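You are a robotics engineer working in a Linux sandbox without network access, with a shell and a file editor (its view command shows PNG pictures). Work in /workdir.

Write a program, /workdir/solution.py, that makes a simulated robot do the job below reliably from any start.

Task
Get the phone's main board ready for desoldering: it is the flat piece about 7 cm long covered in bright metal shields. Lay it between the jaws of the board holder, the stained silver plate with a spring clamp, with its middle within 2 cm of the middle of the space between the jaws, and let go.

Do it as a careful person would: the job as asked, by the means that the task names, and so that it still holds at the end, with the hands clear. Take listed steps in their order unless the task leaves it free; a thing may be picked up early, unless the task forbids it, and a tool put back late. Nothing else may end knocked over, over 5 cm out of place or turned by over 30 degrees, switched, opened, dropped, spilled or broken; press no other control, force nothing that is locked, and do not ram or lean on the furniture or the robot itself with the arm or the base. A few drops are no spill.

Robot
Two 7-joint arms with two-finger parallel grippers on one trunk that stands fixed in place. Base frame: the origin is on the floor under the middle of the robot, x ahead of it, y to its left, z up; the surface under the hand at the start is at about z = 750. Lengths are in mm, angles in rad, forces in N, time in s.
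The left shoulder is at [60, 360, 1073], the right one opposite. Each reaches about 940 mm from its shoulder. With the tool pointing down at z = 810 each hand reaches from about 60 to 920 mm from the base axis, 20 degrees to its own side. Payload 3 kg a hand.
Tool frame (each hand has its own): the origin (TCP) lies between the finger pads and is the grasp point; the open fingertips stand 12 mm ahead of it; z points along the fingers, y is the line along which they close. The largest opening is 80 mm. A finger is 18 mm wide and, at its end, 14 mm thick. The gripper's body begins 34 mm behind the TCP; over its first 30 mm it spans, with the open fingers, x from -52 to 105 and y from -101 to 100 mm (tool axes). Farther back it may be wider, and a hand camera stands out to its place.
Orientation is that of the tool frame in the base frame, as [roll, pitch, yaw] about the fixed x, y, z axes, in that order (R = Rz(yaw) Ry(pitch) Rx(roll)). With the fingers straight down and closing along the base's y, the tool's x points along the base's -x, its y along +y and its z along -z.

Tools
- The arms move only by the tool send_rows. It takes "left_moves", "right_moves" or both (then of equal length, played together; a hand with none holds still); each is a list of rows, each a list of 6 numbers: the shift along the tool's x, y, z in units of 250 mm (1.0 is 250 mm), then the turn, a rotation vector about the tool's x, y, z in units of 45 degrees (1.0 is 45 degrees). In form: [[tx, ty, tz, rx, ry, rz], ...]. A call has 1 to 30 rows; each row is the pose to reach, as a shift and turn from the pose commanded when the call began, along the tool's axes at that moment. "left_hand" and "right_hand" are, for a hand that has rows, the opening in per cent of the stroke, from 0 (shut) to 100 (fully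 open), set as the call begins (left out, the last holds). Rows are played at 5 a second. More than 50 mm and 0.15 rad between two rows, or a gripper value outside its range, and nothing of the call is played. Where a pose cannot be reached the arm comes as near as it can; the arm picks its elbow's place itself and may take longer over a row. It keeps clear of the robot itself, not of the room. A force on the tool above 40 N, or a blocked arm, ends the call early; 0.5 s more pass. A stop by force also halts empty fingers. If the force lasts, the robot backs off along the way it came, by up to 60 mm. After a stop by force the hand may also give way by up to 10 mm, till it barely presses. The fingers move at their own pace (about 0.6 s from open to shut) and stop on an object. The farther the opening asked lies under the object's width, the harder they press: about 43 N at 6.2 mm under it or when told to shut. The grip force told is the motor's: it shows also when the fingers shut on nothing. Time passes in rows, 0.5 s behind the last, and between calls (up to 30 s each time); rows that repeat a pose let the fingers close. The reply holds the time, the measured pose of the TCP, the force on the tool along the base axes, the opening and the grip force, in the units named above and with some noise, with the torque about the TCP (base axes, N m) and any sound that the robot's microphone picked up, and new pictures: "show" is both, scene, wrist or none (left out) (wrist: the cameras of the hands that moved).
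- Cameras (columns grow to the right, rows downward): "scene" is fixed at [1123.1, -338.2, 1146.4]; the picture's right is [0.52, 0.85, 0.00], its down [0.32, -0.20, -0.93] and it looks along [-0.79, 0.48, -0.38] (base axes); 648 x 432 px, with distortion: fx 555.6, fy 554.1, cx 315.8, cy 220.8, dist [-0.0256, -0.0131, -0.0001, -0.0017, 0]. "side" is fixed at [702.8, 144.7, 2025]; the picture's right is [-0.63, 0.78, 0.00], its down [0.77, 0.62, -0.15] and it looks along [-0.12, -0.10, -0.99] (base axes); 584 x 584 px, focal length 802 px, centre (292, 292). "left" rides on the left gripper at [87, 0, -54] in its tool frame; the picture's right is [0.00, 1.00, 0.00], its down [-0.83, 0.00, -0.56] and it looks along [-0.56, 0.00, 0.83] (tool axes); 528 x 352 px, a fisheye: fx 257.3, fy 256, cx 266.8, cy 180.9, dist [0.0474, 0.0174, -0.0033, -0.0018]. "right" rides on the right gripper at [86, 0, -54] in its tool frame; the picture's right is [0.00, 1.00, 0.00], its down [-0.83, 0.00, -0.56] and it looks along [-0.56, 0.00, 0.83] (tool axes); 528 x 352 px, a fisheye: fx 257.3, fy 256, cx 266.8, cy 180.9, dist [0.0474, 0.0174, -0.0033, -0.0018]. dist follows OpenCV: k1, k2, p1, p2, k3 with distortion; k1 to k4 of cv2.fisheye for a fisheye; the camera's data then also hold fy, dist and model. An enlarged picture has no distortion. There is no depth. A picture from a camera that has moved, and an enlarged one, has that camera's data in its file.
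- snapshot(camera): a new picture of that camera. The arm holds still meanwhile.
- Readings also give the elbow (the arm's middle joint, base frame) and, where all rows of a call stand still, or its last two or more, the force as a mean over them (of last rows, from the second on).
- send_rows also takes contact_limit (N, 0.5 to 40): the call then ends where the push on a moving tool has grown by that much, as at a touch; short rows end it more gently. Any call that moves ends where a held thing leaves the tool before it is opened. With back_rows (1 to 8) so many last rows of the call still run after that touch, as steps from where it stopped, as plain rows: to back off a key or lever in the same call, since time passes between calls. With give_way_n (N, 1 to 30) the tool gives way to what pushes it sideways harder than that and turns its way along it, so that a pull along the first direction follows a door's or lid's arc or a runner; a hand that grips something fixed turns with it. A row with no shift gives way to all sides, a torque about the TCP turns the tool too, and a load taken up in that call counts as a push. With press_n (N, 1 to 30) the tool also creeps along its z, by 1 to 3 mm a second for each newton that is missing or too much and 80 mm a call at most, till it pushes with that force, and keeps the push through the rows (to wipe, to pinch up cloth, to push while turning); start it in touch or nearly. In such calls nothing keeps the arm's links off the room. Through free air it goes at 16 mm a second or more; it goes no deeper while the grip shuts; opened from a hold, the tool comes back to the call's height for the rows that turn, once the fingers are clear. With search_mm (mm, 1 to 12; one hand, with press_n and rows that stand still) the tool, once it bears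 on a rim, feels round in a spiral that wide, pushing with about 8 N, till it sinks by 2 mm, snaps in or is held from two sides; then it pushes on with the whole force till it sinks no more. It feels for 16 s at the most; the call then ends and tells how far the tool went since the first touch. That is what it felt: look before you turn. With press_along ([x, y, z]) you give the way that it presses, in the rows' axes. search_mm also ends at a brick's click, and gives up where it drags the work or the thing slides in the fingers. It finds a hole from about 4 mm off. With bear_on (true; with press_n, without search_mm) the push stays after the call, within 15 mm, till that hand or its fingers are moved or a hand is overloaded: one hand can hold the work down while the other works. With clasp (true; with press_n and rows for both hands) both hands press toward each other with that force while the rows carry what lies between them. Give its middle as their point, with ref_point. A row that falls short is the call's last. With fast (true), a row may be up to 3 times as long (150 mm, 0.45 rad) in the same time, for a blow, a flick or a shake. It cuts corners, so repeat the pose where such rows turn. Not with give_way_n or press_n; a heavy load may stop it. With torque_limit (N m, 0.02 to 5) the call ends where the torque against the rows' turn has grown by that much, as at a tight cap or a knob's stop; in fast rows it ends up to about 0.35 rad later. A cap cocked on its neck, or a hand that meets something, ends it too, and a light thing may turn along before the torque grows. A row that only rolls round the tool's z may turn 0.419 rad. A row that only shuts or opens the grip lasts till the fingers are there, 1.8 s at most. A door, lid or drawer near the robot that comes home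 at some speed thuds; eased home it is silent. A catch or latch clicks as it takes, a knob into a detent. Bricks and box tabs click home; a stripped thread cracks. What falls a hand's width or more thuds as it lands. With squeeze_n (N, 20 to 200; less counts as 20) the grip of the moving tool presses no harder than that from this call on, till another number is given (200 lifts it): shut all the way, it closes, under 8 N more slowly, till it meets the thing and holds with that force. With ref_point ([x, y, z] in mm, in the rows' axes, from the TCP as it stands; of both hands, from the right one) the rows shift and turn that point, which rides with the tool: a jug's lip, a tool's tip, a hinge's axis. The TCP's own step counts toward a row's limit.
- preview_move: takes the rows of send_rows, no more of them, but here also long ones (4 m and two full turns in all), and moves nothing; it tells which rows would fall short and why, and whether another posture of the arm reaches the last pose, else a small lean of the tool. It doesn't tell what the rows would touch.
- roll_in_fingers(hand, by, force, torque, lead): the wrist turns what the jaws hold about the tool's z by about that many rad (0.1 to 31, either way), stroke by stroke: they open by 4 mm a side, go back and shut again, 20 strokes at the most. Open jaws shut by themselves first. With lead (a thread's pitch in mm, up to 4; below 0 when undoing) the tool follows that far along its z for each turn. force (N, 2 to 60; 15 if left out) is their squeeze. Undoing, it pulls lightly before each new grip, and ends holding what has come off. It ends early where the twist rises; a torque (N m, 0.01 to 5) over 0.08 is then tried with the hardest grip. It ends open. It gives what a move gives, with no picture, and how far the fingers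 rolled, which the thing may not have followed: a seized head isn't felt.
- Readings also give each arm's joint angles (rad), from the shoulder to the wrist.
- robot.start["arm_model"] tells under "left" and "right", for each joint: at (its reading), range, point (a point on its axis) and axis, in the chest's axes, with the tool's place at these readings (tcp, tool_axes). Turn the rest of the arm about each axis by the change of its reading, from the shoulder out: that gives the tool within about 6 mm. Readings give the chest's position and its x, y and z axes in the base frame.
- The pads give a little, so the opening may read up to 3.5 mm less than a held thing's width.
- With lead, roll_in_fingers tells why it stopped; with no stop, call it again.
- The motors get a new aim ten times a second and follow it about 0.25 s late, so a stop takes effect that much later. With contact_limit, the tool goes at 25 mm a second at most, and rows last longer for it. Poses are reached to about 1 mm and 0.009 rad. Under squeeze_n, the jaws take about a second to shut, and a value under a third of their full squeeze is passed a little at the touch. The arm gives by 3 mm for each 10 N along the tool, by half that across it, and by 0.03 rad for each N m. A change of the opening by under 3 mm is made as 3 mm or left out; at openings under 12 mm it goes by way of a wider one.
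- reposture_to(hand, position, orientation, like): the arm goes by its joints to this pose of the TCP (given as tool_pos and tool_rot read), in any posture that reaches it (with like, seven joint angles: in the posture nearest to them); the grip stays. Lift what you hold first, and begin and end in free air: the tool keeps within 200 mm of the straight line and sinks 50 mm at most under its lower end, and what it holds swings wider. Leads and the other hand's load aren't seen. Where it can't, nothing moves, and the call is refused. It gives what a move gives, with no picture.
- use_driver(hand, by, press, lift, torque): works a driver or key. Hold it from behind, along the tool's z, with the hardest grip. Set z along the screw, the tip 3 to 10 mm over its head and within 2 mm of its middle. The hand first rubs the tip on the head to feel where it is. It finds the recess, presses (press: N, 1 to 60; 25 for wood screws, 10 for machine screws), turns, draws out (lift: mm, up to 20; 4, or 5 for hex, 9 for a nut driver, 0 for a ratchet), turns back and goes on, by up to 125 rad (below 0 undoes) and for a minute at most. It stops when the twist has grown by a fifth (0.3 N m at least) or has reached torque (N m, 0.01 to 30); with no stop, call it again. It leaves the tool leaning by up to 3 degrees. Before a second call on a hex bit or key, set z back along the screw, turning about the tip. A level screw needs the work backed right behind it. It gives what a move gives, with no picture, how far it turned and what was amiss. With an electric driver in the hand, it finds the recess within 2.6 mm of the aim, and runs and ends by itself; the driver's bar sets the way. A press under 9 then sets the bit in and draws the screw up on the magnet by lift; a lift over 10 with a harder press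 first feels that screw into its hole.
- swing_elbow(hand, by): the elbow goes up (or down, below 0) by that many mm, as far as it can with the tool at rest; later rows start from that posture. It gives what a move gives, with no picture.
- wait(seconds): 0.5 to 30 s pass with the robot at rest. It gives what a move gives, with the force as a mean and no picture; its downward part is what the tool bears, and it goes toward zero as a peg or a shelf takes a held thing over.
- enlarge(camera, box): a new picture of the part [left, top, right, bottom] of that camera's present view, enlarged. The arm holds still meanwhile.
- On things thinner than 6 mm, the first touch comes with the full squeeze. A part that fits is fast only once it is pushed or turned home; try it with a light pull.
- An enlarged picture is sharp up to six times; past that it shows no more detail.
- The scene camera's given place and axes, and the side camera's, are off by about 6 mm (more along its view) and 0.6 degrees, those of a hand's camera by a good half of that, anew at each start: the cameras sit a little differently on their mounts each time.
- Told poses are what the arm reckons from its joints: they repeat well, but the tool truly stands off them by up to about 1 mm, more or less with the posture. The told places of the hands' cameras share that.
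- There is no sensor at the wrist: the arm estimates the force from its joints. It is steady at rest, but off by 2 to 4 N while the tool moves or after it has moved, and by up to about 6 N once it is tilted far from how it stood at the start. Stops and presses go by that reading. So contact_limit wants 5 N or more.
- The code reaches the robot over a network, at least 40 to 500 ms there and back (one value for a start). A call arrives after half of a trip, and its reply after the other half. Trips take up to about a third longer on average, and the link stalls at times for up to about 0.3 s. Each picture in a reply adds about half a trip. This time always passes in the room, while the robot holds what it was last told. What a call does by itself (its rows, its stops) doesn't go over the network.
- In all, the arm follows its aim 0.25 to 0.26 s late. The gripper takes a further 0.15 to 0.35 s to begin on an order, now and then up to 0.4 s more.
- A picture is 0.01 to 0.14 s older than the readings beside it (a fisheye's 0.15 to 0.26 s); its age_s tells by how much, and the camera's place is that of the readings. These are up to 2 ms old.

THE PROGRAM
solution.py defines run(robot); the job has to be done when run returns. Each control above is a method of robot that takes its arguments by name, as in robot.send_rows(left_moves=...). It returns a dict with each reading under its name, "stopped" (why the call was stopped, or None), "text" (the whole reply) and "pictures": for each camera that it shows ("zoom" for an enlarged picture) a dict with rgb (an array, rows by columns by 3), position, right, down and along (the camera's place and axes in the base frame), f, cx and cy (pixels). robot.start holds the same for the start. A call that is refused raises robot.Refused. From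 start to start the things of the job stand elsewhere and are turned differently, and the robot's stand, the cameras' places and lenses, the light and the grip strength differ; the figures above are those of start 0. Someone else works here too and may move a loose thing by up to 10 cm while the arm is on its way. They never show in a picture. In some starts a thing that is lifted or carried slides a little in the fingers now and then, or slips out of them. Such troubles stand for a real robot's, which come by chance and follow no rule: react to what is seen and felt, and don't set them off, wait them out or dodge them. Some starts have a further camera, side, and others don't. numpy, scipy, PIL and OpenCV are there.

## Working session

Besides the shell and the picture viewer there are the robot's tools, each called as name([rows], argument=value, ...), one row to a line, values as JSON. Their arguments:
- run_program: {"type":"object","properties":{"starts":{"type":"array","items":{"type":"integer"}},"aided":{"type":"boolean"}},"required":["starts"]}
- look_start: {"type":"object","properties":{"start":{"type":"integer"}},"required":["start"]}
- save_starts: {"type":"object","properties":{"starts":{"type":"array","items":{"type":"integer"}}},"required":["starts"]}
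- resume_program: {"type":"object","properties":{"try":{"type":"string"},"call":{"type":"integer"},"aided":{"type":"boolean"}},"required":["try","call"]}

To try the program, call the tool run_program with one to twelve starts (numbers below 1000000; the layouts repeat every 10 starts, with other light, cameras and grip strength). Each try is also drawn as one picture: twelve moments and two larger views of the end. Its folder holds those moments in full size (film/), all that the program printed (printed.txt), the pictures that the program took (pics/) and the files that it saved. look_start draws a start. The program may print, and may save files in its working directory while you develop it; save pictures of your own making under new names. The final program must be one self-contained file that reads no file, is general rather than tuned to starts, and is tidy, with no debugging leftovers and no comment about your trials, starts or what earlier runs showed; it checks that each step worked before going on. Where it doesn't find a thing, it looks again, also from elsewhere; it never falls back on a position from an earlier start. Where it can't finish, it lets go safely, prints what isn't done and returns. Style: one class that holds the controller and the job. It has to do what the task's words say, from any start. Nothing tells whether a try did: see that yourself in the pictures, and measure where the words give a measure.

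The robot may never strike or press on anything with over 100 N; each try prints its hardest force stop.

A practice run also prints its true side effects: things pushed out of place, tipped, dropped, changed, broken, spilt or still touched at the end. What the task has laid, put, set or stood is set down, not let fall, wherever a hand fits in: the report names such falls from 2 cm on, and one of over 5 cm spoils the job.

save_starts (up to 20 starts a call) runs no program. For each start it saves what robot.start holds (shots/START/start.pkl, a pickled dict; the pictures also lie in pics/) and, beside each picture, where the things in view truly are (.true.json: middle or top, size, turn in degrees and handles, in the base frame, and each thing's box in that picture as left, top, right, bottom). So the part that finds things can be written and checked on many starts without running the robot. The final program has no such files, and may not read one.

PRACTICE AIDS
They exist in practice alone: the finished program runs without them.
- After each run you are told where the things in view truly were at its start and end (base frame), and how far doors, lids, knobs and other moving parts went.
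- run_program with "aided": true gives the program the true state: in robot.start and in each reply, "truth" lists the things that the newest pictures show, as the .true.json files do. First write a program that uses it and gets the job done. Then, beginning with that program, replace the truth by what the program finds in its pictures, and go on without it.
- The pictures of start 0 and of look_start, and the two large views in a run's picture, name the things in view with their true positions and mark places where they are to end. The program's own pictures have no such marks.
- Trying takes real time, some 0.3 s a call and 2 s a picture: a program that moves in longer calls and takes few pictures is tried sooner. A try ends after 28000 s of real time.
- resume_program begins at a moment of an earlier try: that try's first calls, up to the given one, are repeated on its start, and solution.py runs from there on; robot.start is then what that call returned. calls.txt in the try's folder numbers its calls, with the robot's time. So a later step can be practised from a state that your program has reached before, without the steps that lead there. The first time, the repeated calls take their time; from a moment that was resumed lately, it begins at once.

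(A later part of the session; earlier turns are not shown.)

```bash
cd /workdir; ls; ls runs | tail -15; ls runs/043_start11502 | head; cat runs/043_start11502/printed.txt | head -50; wc -l solution.py src/*.py
```

```text
Q.pkl
__pycache__
ba.py
bk.py
bm.py
body.py
c_models_v1.py
d_vision_v1.py
dev.py
e1.py
e_job_v1.py
e_job_v2.py
e_job_v3.py
e_job_v4.py
ed.py
h.sh
hm.py
lib.py
lp.py
mk.sh
n.sh
pics
pics.py
runs
s.sh
shots
sift.py
sl.py
solution.py
src
start0
t.sh
t1.py
t2.py
t3.py
tools.py
top.py
v1.py
view
vt.py
x1.py
x11.py
x12.py
x13.py
x14.py
x2.py
x3.py
x4.py
x5.py
x6.py
x7.py
x8.py
x9.py
xr.py
xr1.py
042_start309
042_start312
042_start324
043_start10399
043_start11502
043_start12617
043_start1400
043_start2511
043_start3622
043_start4733
043_start5844
043_start6955
043_start7066
043_start8177
043_start9288
calls.txt
film
film.png
pics
printed.txt
solution.py
attempt: the board has moved
attempt: a finger has come down on something
attempt: the board's edge is not in the sprung jaw
attempt: the board's edge is not in the sprung jaw
attempt: the holder is not where it was
attempt: the board's edge is not in the sprung jaw
attempt: the holder is not where it was
attempt: the board is not seen in the hand
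attempt: the board is not seen in the hand
The board is clamped between the jaws of the holder.
 1001 solution.py
   12 src/a_head.py
   81 src/b_geo.py
   85 src/c_models.py
  165 src/d_vision.py
  658 src/e_job.py
 2002 total
```

```bash
cd /workdir; cat src/a_head.py src/e_job.py
```

```text
"""Seat a phone's main board between the jaws of a spring board holder.

Lengths are in mm, angles in rad. A pose is a 4 x 4 matrix. Board and holder are
found by fitting drawings of them to the pictures of the hand cameras.
"""
from collections import namedtuple

import cv2
import numpy as np
from scipy.optimize import least_squares
from scipy.spatial.transform import Rotation



def locate(model, picture, guess, span, slack_z, slack_tilt, marks=None):
    """Searches within span mm of a guess, and anywhere for the marks, then fits; returns the quality and the pose."""
    if picture is None:
        return 0.0, guess
    _, pose = search(model, picture, guess, (span, span), np.arange(-3, 4) * 0.05, model["spacing"] / 2, 1)[0]
    fits = [fit(model, picture, start, widest, slack_z, slack_tilt)
            for start, widest in ((pose, 4), (pose, 2), (guess, 2))]
    if marks is not None and max(quality for quality, _ in fits) < 0.75:
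        fits += [fit(model, picture, pose, 3, 6, 0.2) for pose in recognise(model, marks, picture)]
    return max(fits, key=lambda f: f[0])


def bare_mat(picture, spots):
    """Which of a grid of spots on the bench show the blue mat."""
    pixels = project(picture, spots)
    colour = sample(cv2.GaussianBlur(picture["rgb"], (0, 0), 1), pixels).astype(float)
    return (colour[..., BLUE] > 1.4 * colour[..., RED] + 10) & in_view(picture, pixels)


# ---------------------------------------------------------------- the job

FINGERS_DOWN = np.diag([-1.0, 1.0, -1.0, 1.0])
ALL_YAWS = np.arange(36) * np.pi / 18
REACH = 775              # from a shoulder, level, with the fingers down
BENCH_Z = 753            # about where the mat lies; the pictures and the fingers find the rest
PLATE_Z = BENCH_Z + 12
TOOL_Z = BENCH_Z + 17    # the tops of the slim tools on the mat
CARRY_Z = BENCH_Z + 52   # the board passes just over the things on the mat
TRAVEL_Z = BENCH_Z + 150
TIP = 12                 # the fingertips ahead of the TCP
HALF_LENGTH = 30.9       # of the board
THICKNESS = 3            # of the board with its shields
LEDGE = 7.8              # the floor of the jaws' grooves over the holder's plate
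OVER_LEDGE = 32.4        # with its front edge there, the board's rear edge comes down on the fixed jaws' ledge
PRESS = -2.3             # aimed so far under the ledge, the board bears on it with about 5 N
SLANT = np.radians(7)    # of the board as its front edge goes into the sprung jaw
CROSSWISE = -0.7         # the board's yaw on its way
FINGER = 14              # thickness
STROKE = 80
ATTEMPTS = 40
SEARCHES = 4             # of the whole bench, by the two hands in turn
OTHER = {"left": "right", "right": "left"}

# Ways to take the board: the place between the fingers in the board's axes, the board's width there,
# the room left beside each edge, whether it only serves to make that room, and what speaks against it.
Way = namedtuple("Way", "place width room clears drawback")
ACROSS, BY_ENDS = (pose_of(2.5), 39), (pose_of(0, 6, yaw=np.pi / 2), 62)
WAYS = [Way(*ACROSS, 10, False, 0), Way(*ACROSS, 5, False, 0.05),
        Way(pose_of(20), 39, 4, False, 0.3), Way(pose_of(-24, 2.5), 34, 4, False, 0.4),
        Way(*BY_ENDS, 5, False, 0.25), *(Way(pose_of(0, y, yaw=np.pi / 2), 62, 4, False, 0.3) for y in (-4, 16)),
        Way(*ACROSS, 4, True, 1.1), Way(*BY_ENDS, 4, True, 1.2)]

# Each hand's way from the bench to its place of rest; the left one keeps off the microscope.
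WAY_OUT = {"left": [pose_of(290, 90, 1000), pose_of(285, 300, 1000)],
           "right": [pose_of(500, -260, 960), pose_of(290, -400, 1000)]}


class BoardSeater:
    """Works the robot. A hand's pose is that of its TCP, with x ahead and z up when the fingers point down.

    A step that finds that it has not worked raises RuntimeError; the job then goes on from what is seen.
    """

    def __init__(self, robot):
        self.robot = robot
        self.reply = robot.start
        self.aim = {hand: self.measured(hand) for hand in WAY_OUT}
        self.hand = "right"      # the one at work
        self.sight_error = {}    # how far off each hand's camera sees things, in the hand's axes, as found by touch
        self.asked = STROKE      # the opening that the fingers were last sent to
        self.board = None
        self.side = BOARD        # the one that lies up
        self.holder = None
        self.holder_seen = False
        self.blanks = 0          # searches in a row that have found nothing
        self.done = False
        self.marks = None        # the details on the board
        self.picture = None      # the last one that showed the board
        self.grip = None         # the board's pose in the hand, while it is held
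        self.taken = None        # the hand's pose when it took the board
        self.tried = []          # the ways that have missed since the board was last lifted, with its pose then
        self.rest = None         # a clear spot on the mat
        self.lane = None         # where the holder was found; the way there runs along y, in front of all tall things

    # -------- moving

    def measured(self, hand=None, reply=None):
        hand, reply = hand or self.hand, reply or self.reply
        roll, pitch, yaw = reply[f"{hand}_tool_rot"]
        return pose_of(*reply[f"{hand}_tool_pos"], yaw, pitch, roll) @ FINGERS_DOWN

    def from_shoulder(self, hand, points):
        shoulder = np.add(self.robot.start["chest position"], self.robot.start["arm_model"][hand]["point"][0])
        return (points - shoulder)[..., :2]

    def reaches(self, hand, points):
        return np.linalg.norm(self.from_shoulder(hand, points), axis=-1) < REACH

    def send(self, poses, opening=None, **options):
        """Plays one row for each pose; returns why the hand did not get to the last, or None."""
        if opening is not None:
            options[f"{self.hand}_hand"] = opening
        for first in range(0, len(poses), 30):
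            part = poses[first:first + 30]
            steps = [between(self.aim[self.hand] @ FINGERS_DOWN, pose @ FINGERS_DOWN) for pose in part]
            rows = [[*s[:3, 3] / 250, *Rotation.from_matrix(s[:3, :3]).as_rotvec() / (np.pi / 4)] for s in steps]
            self.reply = self.robot.send_rows(**{f"{self.hand}_moves": np.array(rows).tolist()}, **options)
            distance, angle = gap(part[-1], self.measured())
            if self.reply["stopped"] or distance > 8 or angle > 0.06:
                self.aim[self.hand] = self.measured()
                return self.reply["stopped"] or "the arm fell short"
            self.aim[self.hand] = part[-1]
        return None

    def move(self, *targets, step=40, **options):
        """Goes through the targets along straight lines, step mm to a row, and comes to rest."""
        poses = [self.aim[self.hand]]
        for target in targets:
            poses += line(poses[-1], target, step)
        trouble = self.send(poses[1:] + poses[-1:] * 2, **options)
        if trouble:
            raise RuntimeError(trouble)

    def nudge(self, target):
        """Goes slowly to the target, and aims beyond it by as much as friction holds the arm back."""
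        self.move(target, step=1.5)
        for _ in range(2):
            miss = (target - self.measured())[:2, 3]
            if np.hypot(*miss) > 0.7:
                self.move(shifted(self.aim[self.hand], (*miss, 0)), step=1)

    def lower(self, target, doubt):
        """Goes down toward the target, and doubt mm beyond; returns whether something was touched."""
        for height, step, limit in ((doubt + 4, 4, 8), (-doubt, 1, 5)):
            start, end = self.aim[self.hand], shifted(target, (0, 0, height))
            if end[2, 3] < start[2, 3] and self.send(line(start, end, step), contact_limit=limit):
                return True
        return False

    def feel(self, target, doubt):
        """Like lower, but makes sure of the touch, and leaves the fingertips just resting there."""
        for _ in range(3):
            if not self.lower(target, doubt):
                return False
            touch = self.measured()[2, 3]
            self.send([shifted(self.aim[self.hand], (0, 0, -2))] * 3)
            self.move(shifted(self.measured(), (0, 0, 0.2)))
            if self.measured()[2, 3] > touch - 1.2:
                break
        return True

    def width(self):
        return self.reply[f"{self.hand}_grip_width"]

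    def set_fingers(self, width):
        """A stop by force halts the fingers; they are then sent on once more."""
        self.asked = min(width, STROKE)
        for _ in range(2):
            if not self.send([self.aim[self.hand]] * 7, 100 * self.asked / STROKE):
                return

    def holds(self):
        return self.width() > self.asked + 3

    def check_hold(self):
        if not self.holds():
            raise RuntimeError("the board has left the hand")

    def travel(self, target, **options):
        """Takes the empty hand to the target, over everything on the bench if that is far."""
        start = self.aim[self.hand]
        z = max(start[2, 3], target[2, 3], TRAVEL_Z if np.hypot(*(target - start)[:2, 3]) > 60 else 0)
        self.move(at_height(start, z), at_height(target, z), target, **options)

    def change_hand(self, hand):
        if hand != self.hand:
            self.travel(WAY_OUT[self.hand][0])
            self.move(WAY_OUT[self.hand][1])
            self.hand = hand
            self.move(WAY_OUT[hand][0])

    # -------- looking

    def corrected(self, picture):
        error = self.measured()[:3, :3] @ self.sight_error.get(self.hand, np.zeros(3))
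        return dict(picture, position=picture["position"] - error)

    def snapshot(self):
        return self.corrected(self.robot.snapshot(camera=self.hand)["pictures"][self.hand])

    def close_up(self, pose, radius):
        """An enlarged picture of the place of a pose, or None if that is out of view."""
        camera = dict(self.robot.start["pictures"][self.hand])
        moved = self.measured() @ np.linalg.inv(self.measured(reply=self.robot.start))
        camera.update({axis: moved[:3, :3] @ camera[axis] for axis in ("right", "down", "along")},
                      position=apply(moved, camera["position"]))
        if not in_view(camera, project(camera, pose[:3, 3])):
            return None
        ring = project(camera, apply(pose, [(x, y, 0) for x, y in disc(0, 0, radius)]))
        ring = np.clip(ring, 0, camera["rgb"].shape[1::-1])
        frame = [int(v) for v in (*ring.min(0), *ring.max(0))]
        return self.corrected(self.robot.enlarge(camera=self.hand, box=frame)["pictures"]["zoom"])

    def see_board(self, guess, side, radius=60):
        """Whether the board lies at about the guess with that side up; its pose is kept."""
        picture = self.close_up(guess, radius)
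        quality, pose = locate(side, picture, guess, 10, 6, 0.1, self.marks if side is BOARD else None)
        seen = quality > (0.45 if side is BOARD else 0.6)
        if seen:
            self.board, self.side, self.picture = pose, side, picture
        return seen

    def see_holder(self, guess, picture=None):
        """Whether the holder stands at about the guess; its pose is kept."""
        picture = picture or self.close_up(guess @ pose_of(20), 85)
        quality, pose = locate(HOLDER, picture, guess, 20, 6, 0.005)
        self.holder_seen = quality > 0.35
        if self.holder_seen:
            self.holder = pose
        return self.holder_seen

    def spot_board(self, picture):
        """Searches a hand camera's whole picture and checks the likely places from close up."""
        plane = pose_of(*self.measured()[:2, 3], BENCH_Z)
        if self.marks is not None and self.see_board(plane, BOARD, 100):
            return True
        extent = min(330, 1.4 * (picture["position"][2] - BENCH_Z))
        return any(self.see_board(guess, side) for side in ((BOARD,) if self.marks is None else (BOARD, BOARD_BACK))
                   for _, guess in search(side, picture, plane, (extent,) * 2, ALL_YAWS, 1.5, 4))

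    def spot_holder(self):
        plane = pose_of(*self.measured()[:2, 3], PLATE_Z)
        if self.holder is not None and self.see_holder(self.holder):
            return True
        picture = self.snapshot()
        extent = min(400, 1.8 * (picture["position"][2] - PLATE_Z))
        guesses = search(HOLDER, picture, plane, (extent,) * 2, ALL_YAWS, 3, 4)
        found = any(self.see_holder(guess) for _, guess in guesses)
        if found and self.lane is None:
            self.lane = self.holder[:2, 3]
        return found

    def find_holder(self):
        """Looks over the place where the holder was last, then from farther off."""
        views = [pose_of(450, 40, 950), pose_of(520, -100, 950, 0.5), pose_of(400, 120, 950, 0.3)]
        if self.holder is not None:
            views.insert(0, pose_of(self.lane[0] - 20, self.lane[1] - 60, TRAVEL_Z))
        for view in views:
            self.travel(view)
            if self.spot_holder():
                return
        self.blanks += 1
        raise RuntimeError("the board holder is not to be seen")

    def find_board(self):
        """Looks where the board was last, then from more and more places along the bench."""
        if self.board is not None and self.see_board(self.board, self.side):
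            return
        last = self.measured() if self.board is None else self.board
        x, y = self.lane
        views = [pose_of(last[0, 3], min(last[1, 3], y), TRAVEL_Z)]
        views += sorted((pose_of(x, y - along, TRAVEL_Z + 30, yaw) for along, yaw in
                         ((60, 0), (200, 0.4), (340, -0.4), (480, 0.4), (620, -0.4))), key=lambda v: gap(v, last)[0])
        for view in [None] + [view for view in views if self.reaches(self.hand, view[:3, 3])]:
            if view is not None:
                self.travel(view)
            picture = self.snapshot()
            if self.spot_board(picture):
                if self.rest is None:
                    self.choose_rest(picture)
                return
        self.blanks += 1
        raise RuntimeError("the board is not to be seen")

    def choose_rest(self, picture):
        """Keeps the clearest spot of the mat that both hands reach."""
        x, y = self.lane
        spots = np.dstack(np.meshgrid(x + np.arange(-100, 160, 2), y + np.arange(-640, -80, 2), BENCH_Z))
        free = bare_mat(picture, spots) | (np.linalg.norm(spots - self.board[:3, 3], axis=-1) < 42)
        room = cv2.distanceTransform(np.pad(free, 1).astype(np.uint8), cv2.DIST_L2, 5)[1:-1, 1:-1]
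        room *= self.reaches("left", spots) & self.reaches("right", spots)
        self.rest = spots[np.unravel_index(room.argmax(), room.shape)]

    def from_rest(self):
        return np.hypot(*(self.board[:2, 3] - self.rest[:2]))

    def see_grip(self, picture=None):
        """Whether the board is seen in the hand; how it lies there is kept."""
        guess = self.measured() @ self.grip
        quality, pose = locate(self.side, picture or self.close_up(guess, 48), guess, 10, 2, 0.1)
< truncated lines 305-359 >
...np.maximum(spots[..., 2], BENCH_Z + 6)
        covered = 1 - bare_mat(self.picture, spots).reshape(2, -1).mean(1).min()
        if way.clears:
            cost = 0.2 * covered
        else:
            depth = TOOL_Z + TIP - self.grip_pose(way)[2, 3] - self.leeway(way)
            among_things = np.clip(depth / 10, 0.2, 1) if self.tried else 0.2
            cost = among_things * np.interp(covered, (0, 0.25, 1), (0, 0.8, 1)) + 8 * max(0, abs(middle[2, 1]) - 0.1)
        misses = [pose for tried, pose in self.tried if tried.place is way.place and tried.clears == way.clears]
        cost += sum(1 if np.less(gap(pose, self.board), (6, 0.1)).all() else 0.3 for pose in misses)
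        return way.drawback + cost

    def choose_way(self, may_clear):
        x, y, z = between(self.holder, self.board)[:3, 3]
        on_holder = -45 < x < 80 and abs(y) < 42 and z > -4
        ways = WAYS[:2] if self.engaged() else [way for way in WAYS if not way.clears or may_clear and not on_holder]
        way = min(ways, key=self.hindrance)
        self.tried.append((way, self.board))
        return way

    def touch_board(self, way):
        """Sets the shut fingers on top of the board; returns how much lower that lies than it seemed to."""
        middle = self.board @ way.place
        top = shifted(self.outward(middle), (0, 0, TIP + THICKNESS + np.abs(middle[2, :2]) @ (9, FINGER)))
        self.move(shifted(top, (0, 0, 30)), opening=0, step=10)
        if not self.feel(top, 12):
            raise RuntimeError("the board is not felt where it was seen")
        return top[2, 3] - self.measured()[2, 3]

    def step_into_room(self):
        """The step over bare mat that takes the board farthest from the things beside it, or None."""
        picture = self.close_up(self.board, 85)

        def bare(step, length, width):
            spots = np.dstack(np.meshgrid(np.arange(-length, length + 1, 2), np.arange(-width, width + 1, 2), 0)) + step
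            covered_now = (np.abs(spots[..., :2]) < (35, 24)).all(-1)
            return (bare_mat(picture, apply(self.board, spots)) | covered_now).mean()

        steps = [apply(pose_of(yaw=yaw), (25, 0, 0)) for yaw in ALL_YAWS]
        steps = [step for step in steps if bare(step, 32, 20) > 0.98]
        return self.board[:3, :3] @ max(steps, key=lambda step: bare(step, 40, 44)) if steps else None

    def clear_beside(self, way):
        """With shut fingers on the board, draws it down from what it leans on, or out into free room.

        Where there is no such room, they ease aside what lies against it.
        """
        middle = self.board @ way.place
        leans = tilt_of(middle) > 0.17
        draw = -22 * middle[2, :2] @ middle[:3, :2].T / np.sin(tilt_of(middle)) if leans else self.step_into_room()
        self.touch_board(way)
        if draw is None:
            steps = [(0, 0, 1) + side * (way.width / 2 + way.room + 4) * middle[:3, 1] for side in (0, 1, -1, 0)]
        else:
            steps = [(0, 0, -3), draw + (0, 0, -3)]
        self.move(*(shifted(self.aim[self.hand], step) for step in steps), step=3, contact_limit=20)
        self.tried = [(tried, pose) for tried, pose in self.tried if tried.clears]
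        self.board = self.board if draw is None else shifted(self.board, draw / 2)
        self.hover(WAYS[0])

    def gauge(self):
        """Finds by touch how far off in height the hand's camera sees things."""
        error = self.touch_board(WAYS[0])
        self.hover(WAYS[0])
        self.sight_error[self.hand], self.holder = np.array([0, 0, error]), at_height(self.holder, PLATE_Z)
        self.find_board()

    def close_on(self, way, target):
        """Sets the fingertips beside the board, as low as they go, and closes them on its edges.

        Where they stand on what it lies on, they bear down at the last, so as not to ride over its thin tabs.
        """
        self.move(shifted(target, (0, 0, 35)), opening=100 * (way.width + 2 * way.room) / STROKE, step=10)
        stands = self.feel(target, 3)
        over = self.measured()[2, 3] - target[2, 3]
        if over > self.leeway(way):
            raise RuntimeError("a finger has come down on something")
        self.taken, self.grip = self.measured(), between(self.measured(), self.board)
        roll = self.grip[1, 2]
        self.set_fingers(way.width + 2)
        if stands and over < 1.5:
            self.move(shifted(self.aim[self.hand], (0, 0, -2)))
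        self.set_fingers(way.width - 7)
        as_expected = abs(self.width() + 0.7 - way.width) < 2
        if not self.holds():
            self.set_fingers(self.asked - 14)
        self.move(at_height(self.aim[self.hand], self.measured()[2, 3]))
        seen = self.see_grip()
        if not (abs(self.grip[1, 2] - roll) < 0.1 and self.width() < way.width + 3 and (seen or as_expected)):
            raise RuntimeError("the fingers have not closed on the board's edges")
        if seen and as_expected and way.place is ACROSS[0] and self.well_held():
            self.sight_error[self.hand][1] += self.grip[1, 3]
            self.grip[1, 3] = 0
            self.tried = self.tried[:-1]

    def pick(self):
        self.hover(WAYS[0])
        if self.hand not in self.sight_error:
            self.gauge()
        if self.marks is None:
            self.marks = marks_of(BOARD, self.picture, self.board)
        way = self.choose_way(may_clear=True)
        if way.clears:
            self.clear_beside(way)
            way = self.choose_way(may_clear=False)
        self.close_on(way, self.grip_pose(way))

    def take_deeper(self):
        """Gets a firmer hold than the very fingertips give, by rocking the board on the clear spot of the mat.

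        Each time that one of its ends bears on the mat, its edges ride farther up between the fingers.
        """
        x, y = self.from_shoulder(self.hand, self.rest)
        upright = pose_of(*self.rest + (0, 0, TIP), np.arctan2(y, x) - 1.45)
        z = self.aim[self.hand][2, 3] + 14
        self.move(at_height(self.aim[self.hand], z), at_height(upright, z), step=12)
        self.feel(upright, 4)
        tips = shifted(self.aim[self.hand], (0, 0, -TIP))
        for _ in range(3):
            self.check_hold()
            self.move(*(tips @ pose_of(z=height, pitch=lean) @ pose_of(z=TIP)
                        for height, lean in ((7, 0), (6, 0.8), (7, 0.2), (2, -0.27), (7, 0))), step=6)

    def overhang(self):
        """How far the held board hangs under the fingertips."""
        return max(0, -TIP - apply(self.grip, [(x, y, 0) for x, y in BOARD_OUTLINE])[:, 2].min())

    def lift(self):
        """Returns whether the board is seen to be well held."""
        self.move(at_height(self.aim[self.hand], CARRY_Z + self.overhang()), step=10)
        self.check_hold()
        self.tried = []
        return self.see_grip() and self.well_held()

    def well_held(self):
        """Whether the board is held straight and by its broad tab, as it must be to go into the holder."""
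        along, _, height = np.linalg.inv(self.grip)[:3, 3]
        straight = self.side is BOARD and abs(self.grip[0, 0]) > 0.95 and tilt_of(self.grip) < 0.14
        return straight and -5 < along < 11 and height > TIP - 5.5

    def crosswise(self, x, y, z):
        """The hand's pose that holds the board across the slim tools on the bench: it cannot fall between them so."""
        return pose_of(x, y, z, wrap(2 * (CROSSWISE - yaw_of(self.grip))) / 2)

    def carry(self, target):
        """Takes the board low along the lane to over the target."""
        z = CARRY_Z + self.overhang()
        start, target = at_height(self.aim[self.hand], z), at_height(target, z)
        way = [start]
        if np.hypot(*(target - start)[:2, 3]) > 120:
            way += [self.crosswise(self.lane[0], min(pose[1, 3], self.lane[1] - 100), z) for pose in (start, target)]
        self.move(*way, target, step=45)

    def set_down(self):
        """Lays the board on the clear spot of the mat."""
        target = self.crosswise(*self.rest + (0, 0, TIP + self.overhang()))
        self.carry(target)
        self.lower(target, 6)
        self.let_go()

    def let_go(self):
        if self.grip is not None:
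            self.board, self.grip = self.measured() @ self.grip, None
            self.set_fingers(self.width() + 11)
        self.move(at_height(self.aim[self.hand], max(self.aim[self.hand][2, 3], CARRY_Z + 12)), step=10)

    def turn_over(self):
        """Stands the board on its end on the mat, and leads it over till it falls on its other side.

        The hand leans back to take it and forward to stand it up; for the rest it swivels between the fingers.
        """
        back, forward = 0.3, 0.9
        self.hover(WAYS[0])
        spot = self.outward(self.board @ WAYS[0].place)

        def hand_at(x, z, lean):
            return spot @ pose_of(x, 0, z, pitch=lean) @ pose_of(5, 0, TIP - 1.3)

        self.close_on(WAYS[0], hand_at(0, 2.5, -back))
        length, slope = HALF_LENGTH + between(spot, self.board)[0, 3], back + forward
        self.move(hand_at(-35, length + 10, -back), hand_at(-35, length + 10, forward), step=10)
        self.feel(hand_at(-35, length * np.sin(slope), forward), 4)
        foot, radius = length * np.cos(slope) - 35, length - 3
        self.move(*(hand_at(foot - radius * np.cos(angle), radius * np.sin(angle), min(forward, 2.8 - angle))
                    for angle in np.linspace(slope, 2.2, 9)), step=3)
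        self.let_go()
        self.move(shifted(spot, (0, 0, 80)))

    # -------- seating it

    def front_edge(self):
        """The middle of the board's lower edge at the sprung jaw, in the holder's axes."""
        board = between(self.holder, self.board)
        return apply(board, (HALF_LENGTH * np.sign(board[0, 0]), 0, 0))

    def engaged(self):
        """Whether the board's front edge is in the groove of the sprung jaw."""
        x, y, z = self.front_edge()
        straight = self.side is BOARD and abs(between(self.holder, self.board)[0, 0]) > 0.98
        return straight and 26 < x < 37 and abs(y) < 20 and abs(z - LEDGE) < 2

    def seating(self, x, height, slant):
        """The hand's pose that has the board's front edge at x in the holder, so high over the ledge."""
        side, turn = (-4, 0) if self.grip[0, 0] > 0 else (7, np.pi)
        board = pose_of(x, side, LEDGE + height, pitch=slant) @ pose_of(-HALF_LENGTH, yaw=turn)
        return self.holder @ board @ np.linalg.inv(self.grip)

    def enter(self):
        """Brings the board in aslant and sets its front edge on the ledge of the sprung jaw."""
        self.carry(self.seating(22, 0, SLANT))
        self.check_both()
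        self.move(self.seating(22, 16, SLANT), self.seating(22, 7, SLANT), step=4)
        self.check_both()
        self.move(self.seating(22, 2.2, SLANT), step=1.5)
        self.nudge(self.seating(28.5, 2.2, SLANT))
        self.move(shifted(self.aim[self.hand], (0, 0, PRESS - 2.2)), step=1.5)

    def clamp(self):
        """Pushes the sprung jaw back with the board, till its rear edge is over the fixed jaws' ledge, and lowers that.

        The board bears down on the sprung jaw meanwhile, so that the holder does not slide away.
        """
        press = PRESS
        for _ in range(4):
            board = between(self.holder, self.measured() @ self.grip)
            slant = np.clip(-board[2, 0] * np.sign(board[0, 0]), 0.08, SLANT)
            self.nudge(self.seating(OVER_LEDGE, press, slant))
            self.check_both()
            if not self.engaged():
                raise RuntimeError("the board's edge is not in the sprung jaw")
            if abs(self.front_edge()[0] - OVER_LEDGE) < 0.6:
                break
            if self.front_edge()[0] < OVER_LEDGE:
                press += 0.3 * PRESS
        lead = (*(self.aim[self.hand] - self.measured())[:2, 3], 0)
        self.move(shifted(self.seating(OVER_LEDGE, PRESS, 0.03), lead),
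                  self.seating(HALF_LENGTH, PRESS / 1.5, -0.007), step=1)
        self.let_go()

    def seated(self):
        """Whether the board lies level in the grooves of the jaws."""
        near = np.hypot(*(self.board - self.holder)[:2, 3]) < 80
        if not (self.side is BOARD and near and self.see_holder(self.holder)):
            return False
        board = between(self.holder, self.board)
        ends = apply(board, [(-HALF_LENGTH, 6, 0), (HALF_LENGTH, 6, 0)])
        return abs(board[0, 3]) < 1 and abs(board[1, 3]) < 15 and np.abs(ends[:, 2] - LEDGE).max() < 1

    # -------- the whole

    def attempt(self):
        """Takes the board one stage on from where it lies: to the other hand's reach, or into the jaws."""
        if self.blanks:
            self.change_hand(OTHER[self.hand])
        if not self.holder_seen:
            self.find_holder()
        self.find_board()
        self.blanks = 0
        self.done = self.seated()
        if self.done:
            return
        if self.side is BOARD_BACK and self.from_rest() < 15:
            self.change_hand("right")
            self.turn_over()
            return
        placer = "right" if self.reaches("right", self.holder[:3, 3]) else "left"
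        self.change_hand(placer if self.reaches(placer, self.board[:3, 3]) else OTHER[placer])
        self.pick()
        if not self.engaged():
            if self.hand == placer and self.well_held() and self.width() > 35 and self.from_rest() < 140:
                self.take_deeper()
            if not self.lift() or self.hand != placer:
                self.set_down()
                return
            self.enter()
        self.clamp()

    def recover(self):
        """Leaves the hand empty after a step that has not worked; what it still holds is set down."""
        if self.grip is not None and self.holds():
            if self.measured()[2, 3] > CARRY_Z - 5:
                self.carry(self.taken)
            self.lower(at_height(self.aim[self.hand], BENCH_Z + TIP), 4)
        self.let_go()

    def withdraw(self):
        self.travel(pose_of(450, min(self.aim[self.hand][1, 3], 60), TRAVEL_Z + 30))

    def works(self, step):
        """Runs a step; returns whether it came to its end."""
        try:
            step()
        except (RuntimeError, cv2.error, self.robot.Refused) as trouble:
            print(f"{step.__name__}: {trouble}")
            return False
        return True

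    def work(self):
        self.works(self.make_room)
        self.hand = "right"
        for _ in range(ATTEMPTS):
            if not self.works(self.attempt) and not self.works(self.recover):
                self.works(self.let_go)
            if self.done or self.blanks == SEARCHES:
                break
        self.works(self.withdraw)
        print("The board is clamped between the jaws of the holder." if self.done else
              "Not done: the board is not clamped between the jaws of the holder.")


def run(robot):
    BoardSeater(robot).work()
```

```bash
cd /workdir; sed -n 285,350p src/e_job.py; cat dev.py; cat s.sh; cat mk.sh
```

```text
    def from_rest(self):
        return np.hypot(*(self.board[:2, 3] - self.rest[:2]))

    def see_grip(self, picture=None):
        """Whether the board is seen in the hand; how it lies there is kept."""
        guess = self.measured() @ self.grip
        quality, pose = locate(self.side, picture or self.close_up(guess, 48), guess, 10, 2, 0.1)
        seen = quality > 0.4 and self.holds() and gap(guess, pose)[0] < 15
        if seen:
            self.board, self.grip = pose, between(self.measured(), pose)
        return seen

    def check_both(self):
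        """Measures the held board and the holder in one picture."""
        picture = self.close_up(self.holder @ pose_of(12, 0, 5), 68)
        if not self.see_grip(picture):
            raise RuntimeError("the board is not seen in the hand")
        if not self.see_holder(self.holder, picture):
            raise RuntimeError("the holder is not where it was")

    # -------- taking the board

    def make_room(self):
        """Takes the left hand away from the holder, which it looks for on its way."""
        self.move(WAY_OUT["right"][0])
        self.hand = "left"
        start = self.aim["left"]
        aside = shifted(start, (0, WAY_OUT["left"][0][1, 3] - start[1, 3], 0))
        for view in (aside, *WAY_OUT["left"]):
            self.move(view)
            if not self.holder_seen:
                self.spot_holder()

    def outward(self, pose):
        """The upright pose of the hand at a pose, half a turn round if it would else face its shoulder."""
        facing = pose[:2, 0] @ self.from_shoulder(self.hand, pose[:3, 3]) > 0
        return pose_of(*pose[:3, 3], yaw_of(pose) + (0 if facing else np.pi))

    def grip_pose(self, way):
        """The hand's pose that has the fingertips level with the lower of the edges that they are to hold."""
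        middle = self.board @ way.place
        return shifted(self.outward(middle), (0, 0, TIP - abs(middle[2, 1]) * way.width / 2))

    def hover(self, way):
        """Takes the hand over the board and measures the board from there."""
        before = self.board
        self.travel(shifted(self.grip_pose(way), (0, 0, 55)))
        self.find_board()
        distance, angle = gap(before, self.board)
        if distance > 20 or angle > 0.4:
            raise RuntimeError("the board has moved")

    def leeway(self, way):
        """How far over their aim the fingertips still catch the board's edges."""
        return 2.5 + 5 * abs((self.board @ way.place)[2, 0])

    def hindrance(self, way):
        """How much speaks against a way: things under the fingers, a slope between them, earlier misses."""
        middle = self.board @ way.place
        across = way.width / 2 + way.room + np.linspace(-1, FINGER + 1, 9)
        spots = apply(self.outward(middle), np.dstack(np.meshgrid(np.linspace(-10, 10, 9), np.r_[-across, across], 0)))
        spots[..., 2] = np.maximum(spots[..., 2], BENCH_Z + 6)
        covered = 1 - bare_mat(self.picture, spots).reshape(2, -1).mean(1).min()
        if way.clears:
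            cost = 0.2 * covered


def _fmt(v):
    if isinstance(v, np.ndarray) and v.shape == (4, 4):
        r = Rotation.from_matrix(v[:3, :3]).as_euler('xyz', degrees=True)
        return f"[{v[0,3]:.1f} {v[1,3]:.1f} {v[2,3]:.1f} y{r[2]:.1f} p{r[1]:.1f} r{r[0]:.1f}]"
    if isinstance(v, np.ndarray): return str(np.round(v, 1))
    if isinstance(v, (float, np.floating)): return f"{v:.2f}"
    return str(v)

def _note(self, *what):
    extra = ''
    t = self.reply.get('truth')
    if t and what[0] in ('lag', 'seated', 'width', 'grip', 'see_board'):
        for x in t:
            if x['name'] == 'phone main board': extra += f" B{x['centre']} y{x['yaw']} t{x['tilt']} {x['foot_top_z']}"
            if x['name'] == 'holder jaw': extra += f" jaw {x['now']}"
            if x['name'] == 'board holder': extra += f" H{x['centre']} y{x['yaw']}"
    with open('notes.txt', 'a') as f:
        print(f"{self.reply['time']:.1f} {self.hand[0]}", *map(_fmt, what), extra, file=f)
BoardSeater.note = _note
_send = BoardSeater.send
def _send2(self, poses, opening=None, **o):
    r = _send(self, poses, opening, **o)
    if r: self.note('STOP', r, self.measured(), self.reply[self.hand + '_wrist_force'], self.reply[self.hand + '_grip_width'], self.reply.get('sound'))
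    return r
BoardSeater.send = _send2
import pickle
_locate = locate
_last = [None]
def locate(model, picture, guess, *a):
    r = _last[0] = _locate(model, picture, guess, *a)
    if picture is not None:
        with open('locate.pkl', 'ab') as f:
            pickle.dump(('BOARD' if model is BOARD else 'HOLDER' if model is HOLDER else 'BACK', {k: v for k, v in picture.items() if k != 'rgb'}, cv2.imencode('.png', picture['rgb'])[1], guess, a, r), f)
    return r
def _wrap(name, after):
    old = getattr(BoardSeater, name)
    def new(self, *a, **k):
        r = None
        try:
            r = old(self, *a, **k)
            return r
        finally:
            after(self, r, *a)
    new.__name__ = name
    setattr(BoardSeater, name, new)
_wrap('see_board', lambda s, r, g, side, *a: s.note('see_board', side is BOARD, *_last[0]))
_wrap('see_holder', lambda s, r, *a: s.note('see_holder', *_last[0]))
_wrap('see_grip', lambda s, r, *a: s.note('grip', _last[0][0], between(s.measured(), _last[0][1])))
_wrap('choose_rest', lambda s, r, *a: s.note('rest', s.rest))
_wrap('check_both', lambda s, r: s.note('both', between(s.holder, s.board), s.front_edge()))
_wrap('choose_way', lambda s, r, *a: (s.note('costs []', s.board), s.note('way', [w is r for w in WAYS].index(True))))
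_wrap('gauge', lambda s, r: s.note('sight', s.sight_error.get(s.hand)))
_wrap('close_on', lambda s, r, *a: s.note('width', s.width(), s.measured()))
_wrap('nudge', lambda s, r, *a: s.note('lag', between(s.aim[s.hand], s.measured())))
_wrap('turn_over', lambda s, r: s.note('FAIL-not TURNED OVER'))
_wrap('seated', lambda s, r: r and s.note('seated', between(s.holder, s.board)))
def _works(self, step):
    try: step()
    except (RuntimeError, self.robot.Refused) as e:
        self.note("FAIL", step.__name__, str(e)[:60]); return False
    return True
BoardSeater.works = _works
_wrap('step_into_room', lambda s, r: s.note('FAIL-not step', r))
_wrap('take_deeper', lambda s, r: s.note('FAIL-not deeper'))
_wrap('lift', lambda s, r: s.note('FAIL-not lift', r, s.grip))
#!/bin/bash
# compact story of a run
grep -E "${2:-DROP|FAIL|width|costs| way [0-9]|seated|its limit|left the tool}" /workdir/runs/$1/notes.txt | grep -v "FAIL attempt dropped" | sed -E 's/ H\[.*//; s/ jaw.*//; s/\.[0-9]+//g; s/ +/ /g; s/FAIL attempt //; s/a finger has come down on something/HIGH/; s/the fingers have not closed on the board.s edges/MISS/; s/stopped in //; s/\((left|right) hand\): //; s/the held thing left the tool.*/LEFT/; s/^[0-9]+ [lr] (way|HIGH|MISS|width)/\1/; s/(width [0-9]+) \[[^]]*\].*/\1/; s/costs \[[^]]*\] //; s/^([0-9]+) [lr] /\1 /; s/STOP.*its limit/LIMIT/' | awk '{ if ($0 ~ /^(way|HIGH|MISS|width)/) printf " %s", $0; else printf "\n%s", $0 } END {print ""}' | sed -E 's/ +/ /g' | cut -c1-${3:-110}
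#!/bin/bash
cd /workdir; cat src/*.py $@ > solution.py; python -m py_compile solution.py
```

View /workdir/runs/043_start11502/film.png

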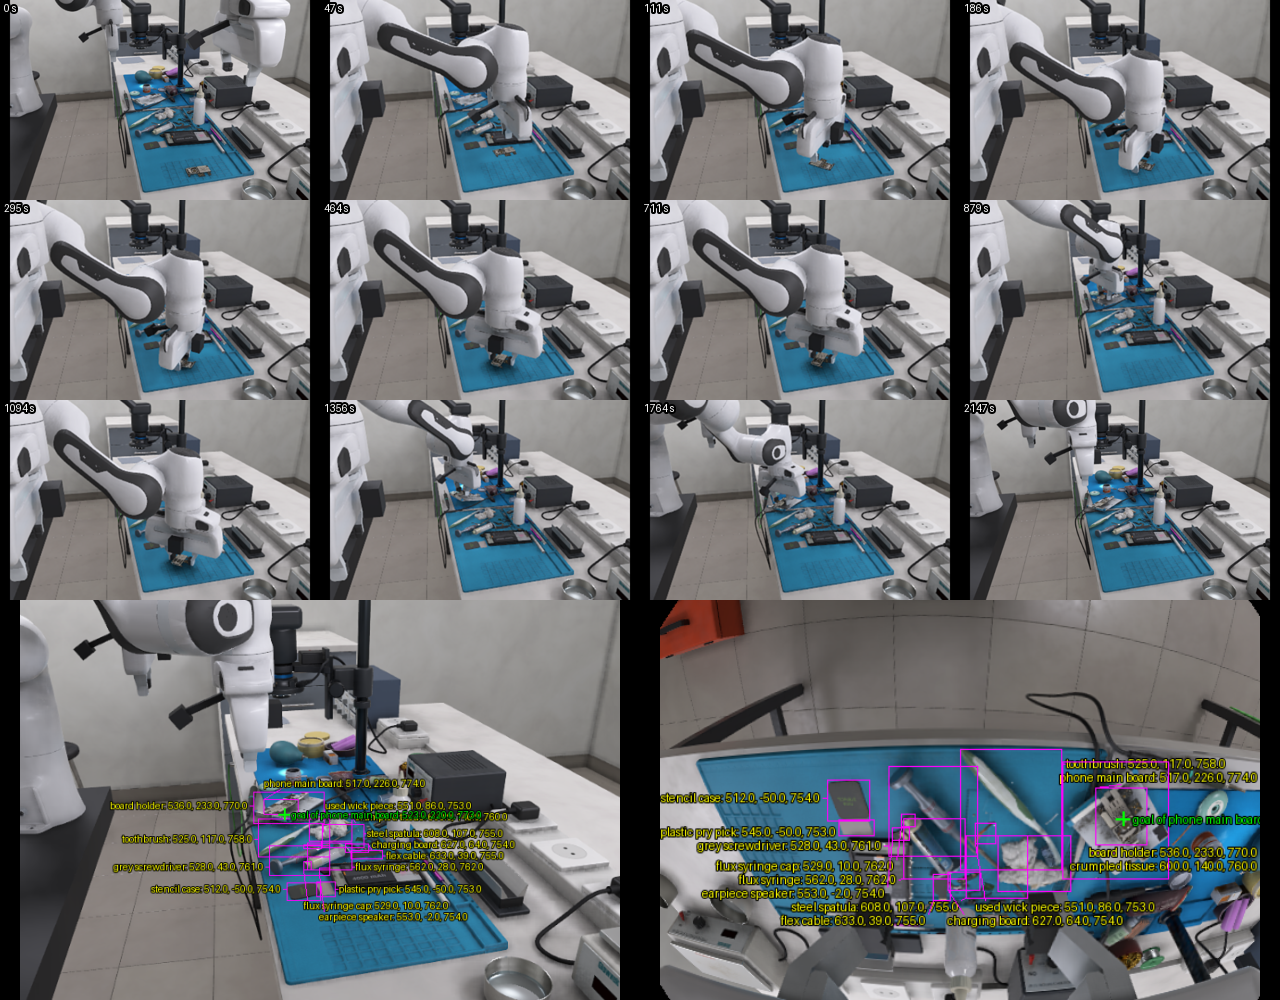

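```bash
cd /workdir; ls runs/043_start11502/pics | wc -l; ls runs/043_start11502/pics | head -20; head -30 runs/043_start11502/calls.txt | cut -c1-220
```

```text
436
000_left.json
000_left.png
000_right.json
000_right.png
000_scene.json
000_scene.png
000_side.json
000_side.png
003_left.json
003_left.png
004_zoom.json
004_zoom.png
009_right.json
009_right.png
010_zoom.json
010_zoom.png
012_zoom.json
012_zoom.png
014_right.json
014_right.png
1 2.1 s send_rows
2 4.0 s send_rows
3 4.4 s snapshot
4 5.3 s enlarge
5 7.7 s send_rows
6 10.5 s send_rows
7 10.8 s snapshot
8 11.9 s enlarge
9 15.3 s send_rows
10 15.7 s enlarge
11 16.5 s snapshot
12 17.2 s enlarge
13 19.1 s send_rows
14 19.4 s enlarge
15 22.8 s send_rows
16 25.9 s send_rows
17 28.2 s send_rows
18 32.7 s send_rows
19 33.0 s enlarge
20 35.3 s send_rows
21 36.9 s send_rows
22 41.9 s send_rows
23 43.2 s send_rows
24 44.7 s send_rows
25 46.7 s send_rows
26 47.0 s enlarge
27 47.8 s enlarge
28 50.1 s send_rows
29 52.6 s send_rows
30 54.1 s send_rows
```

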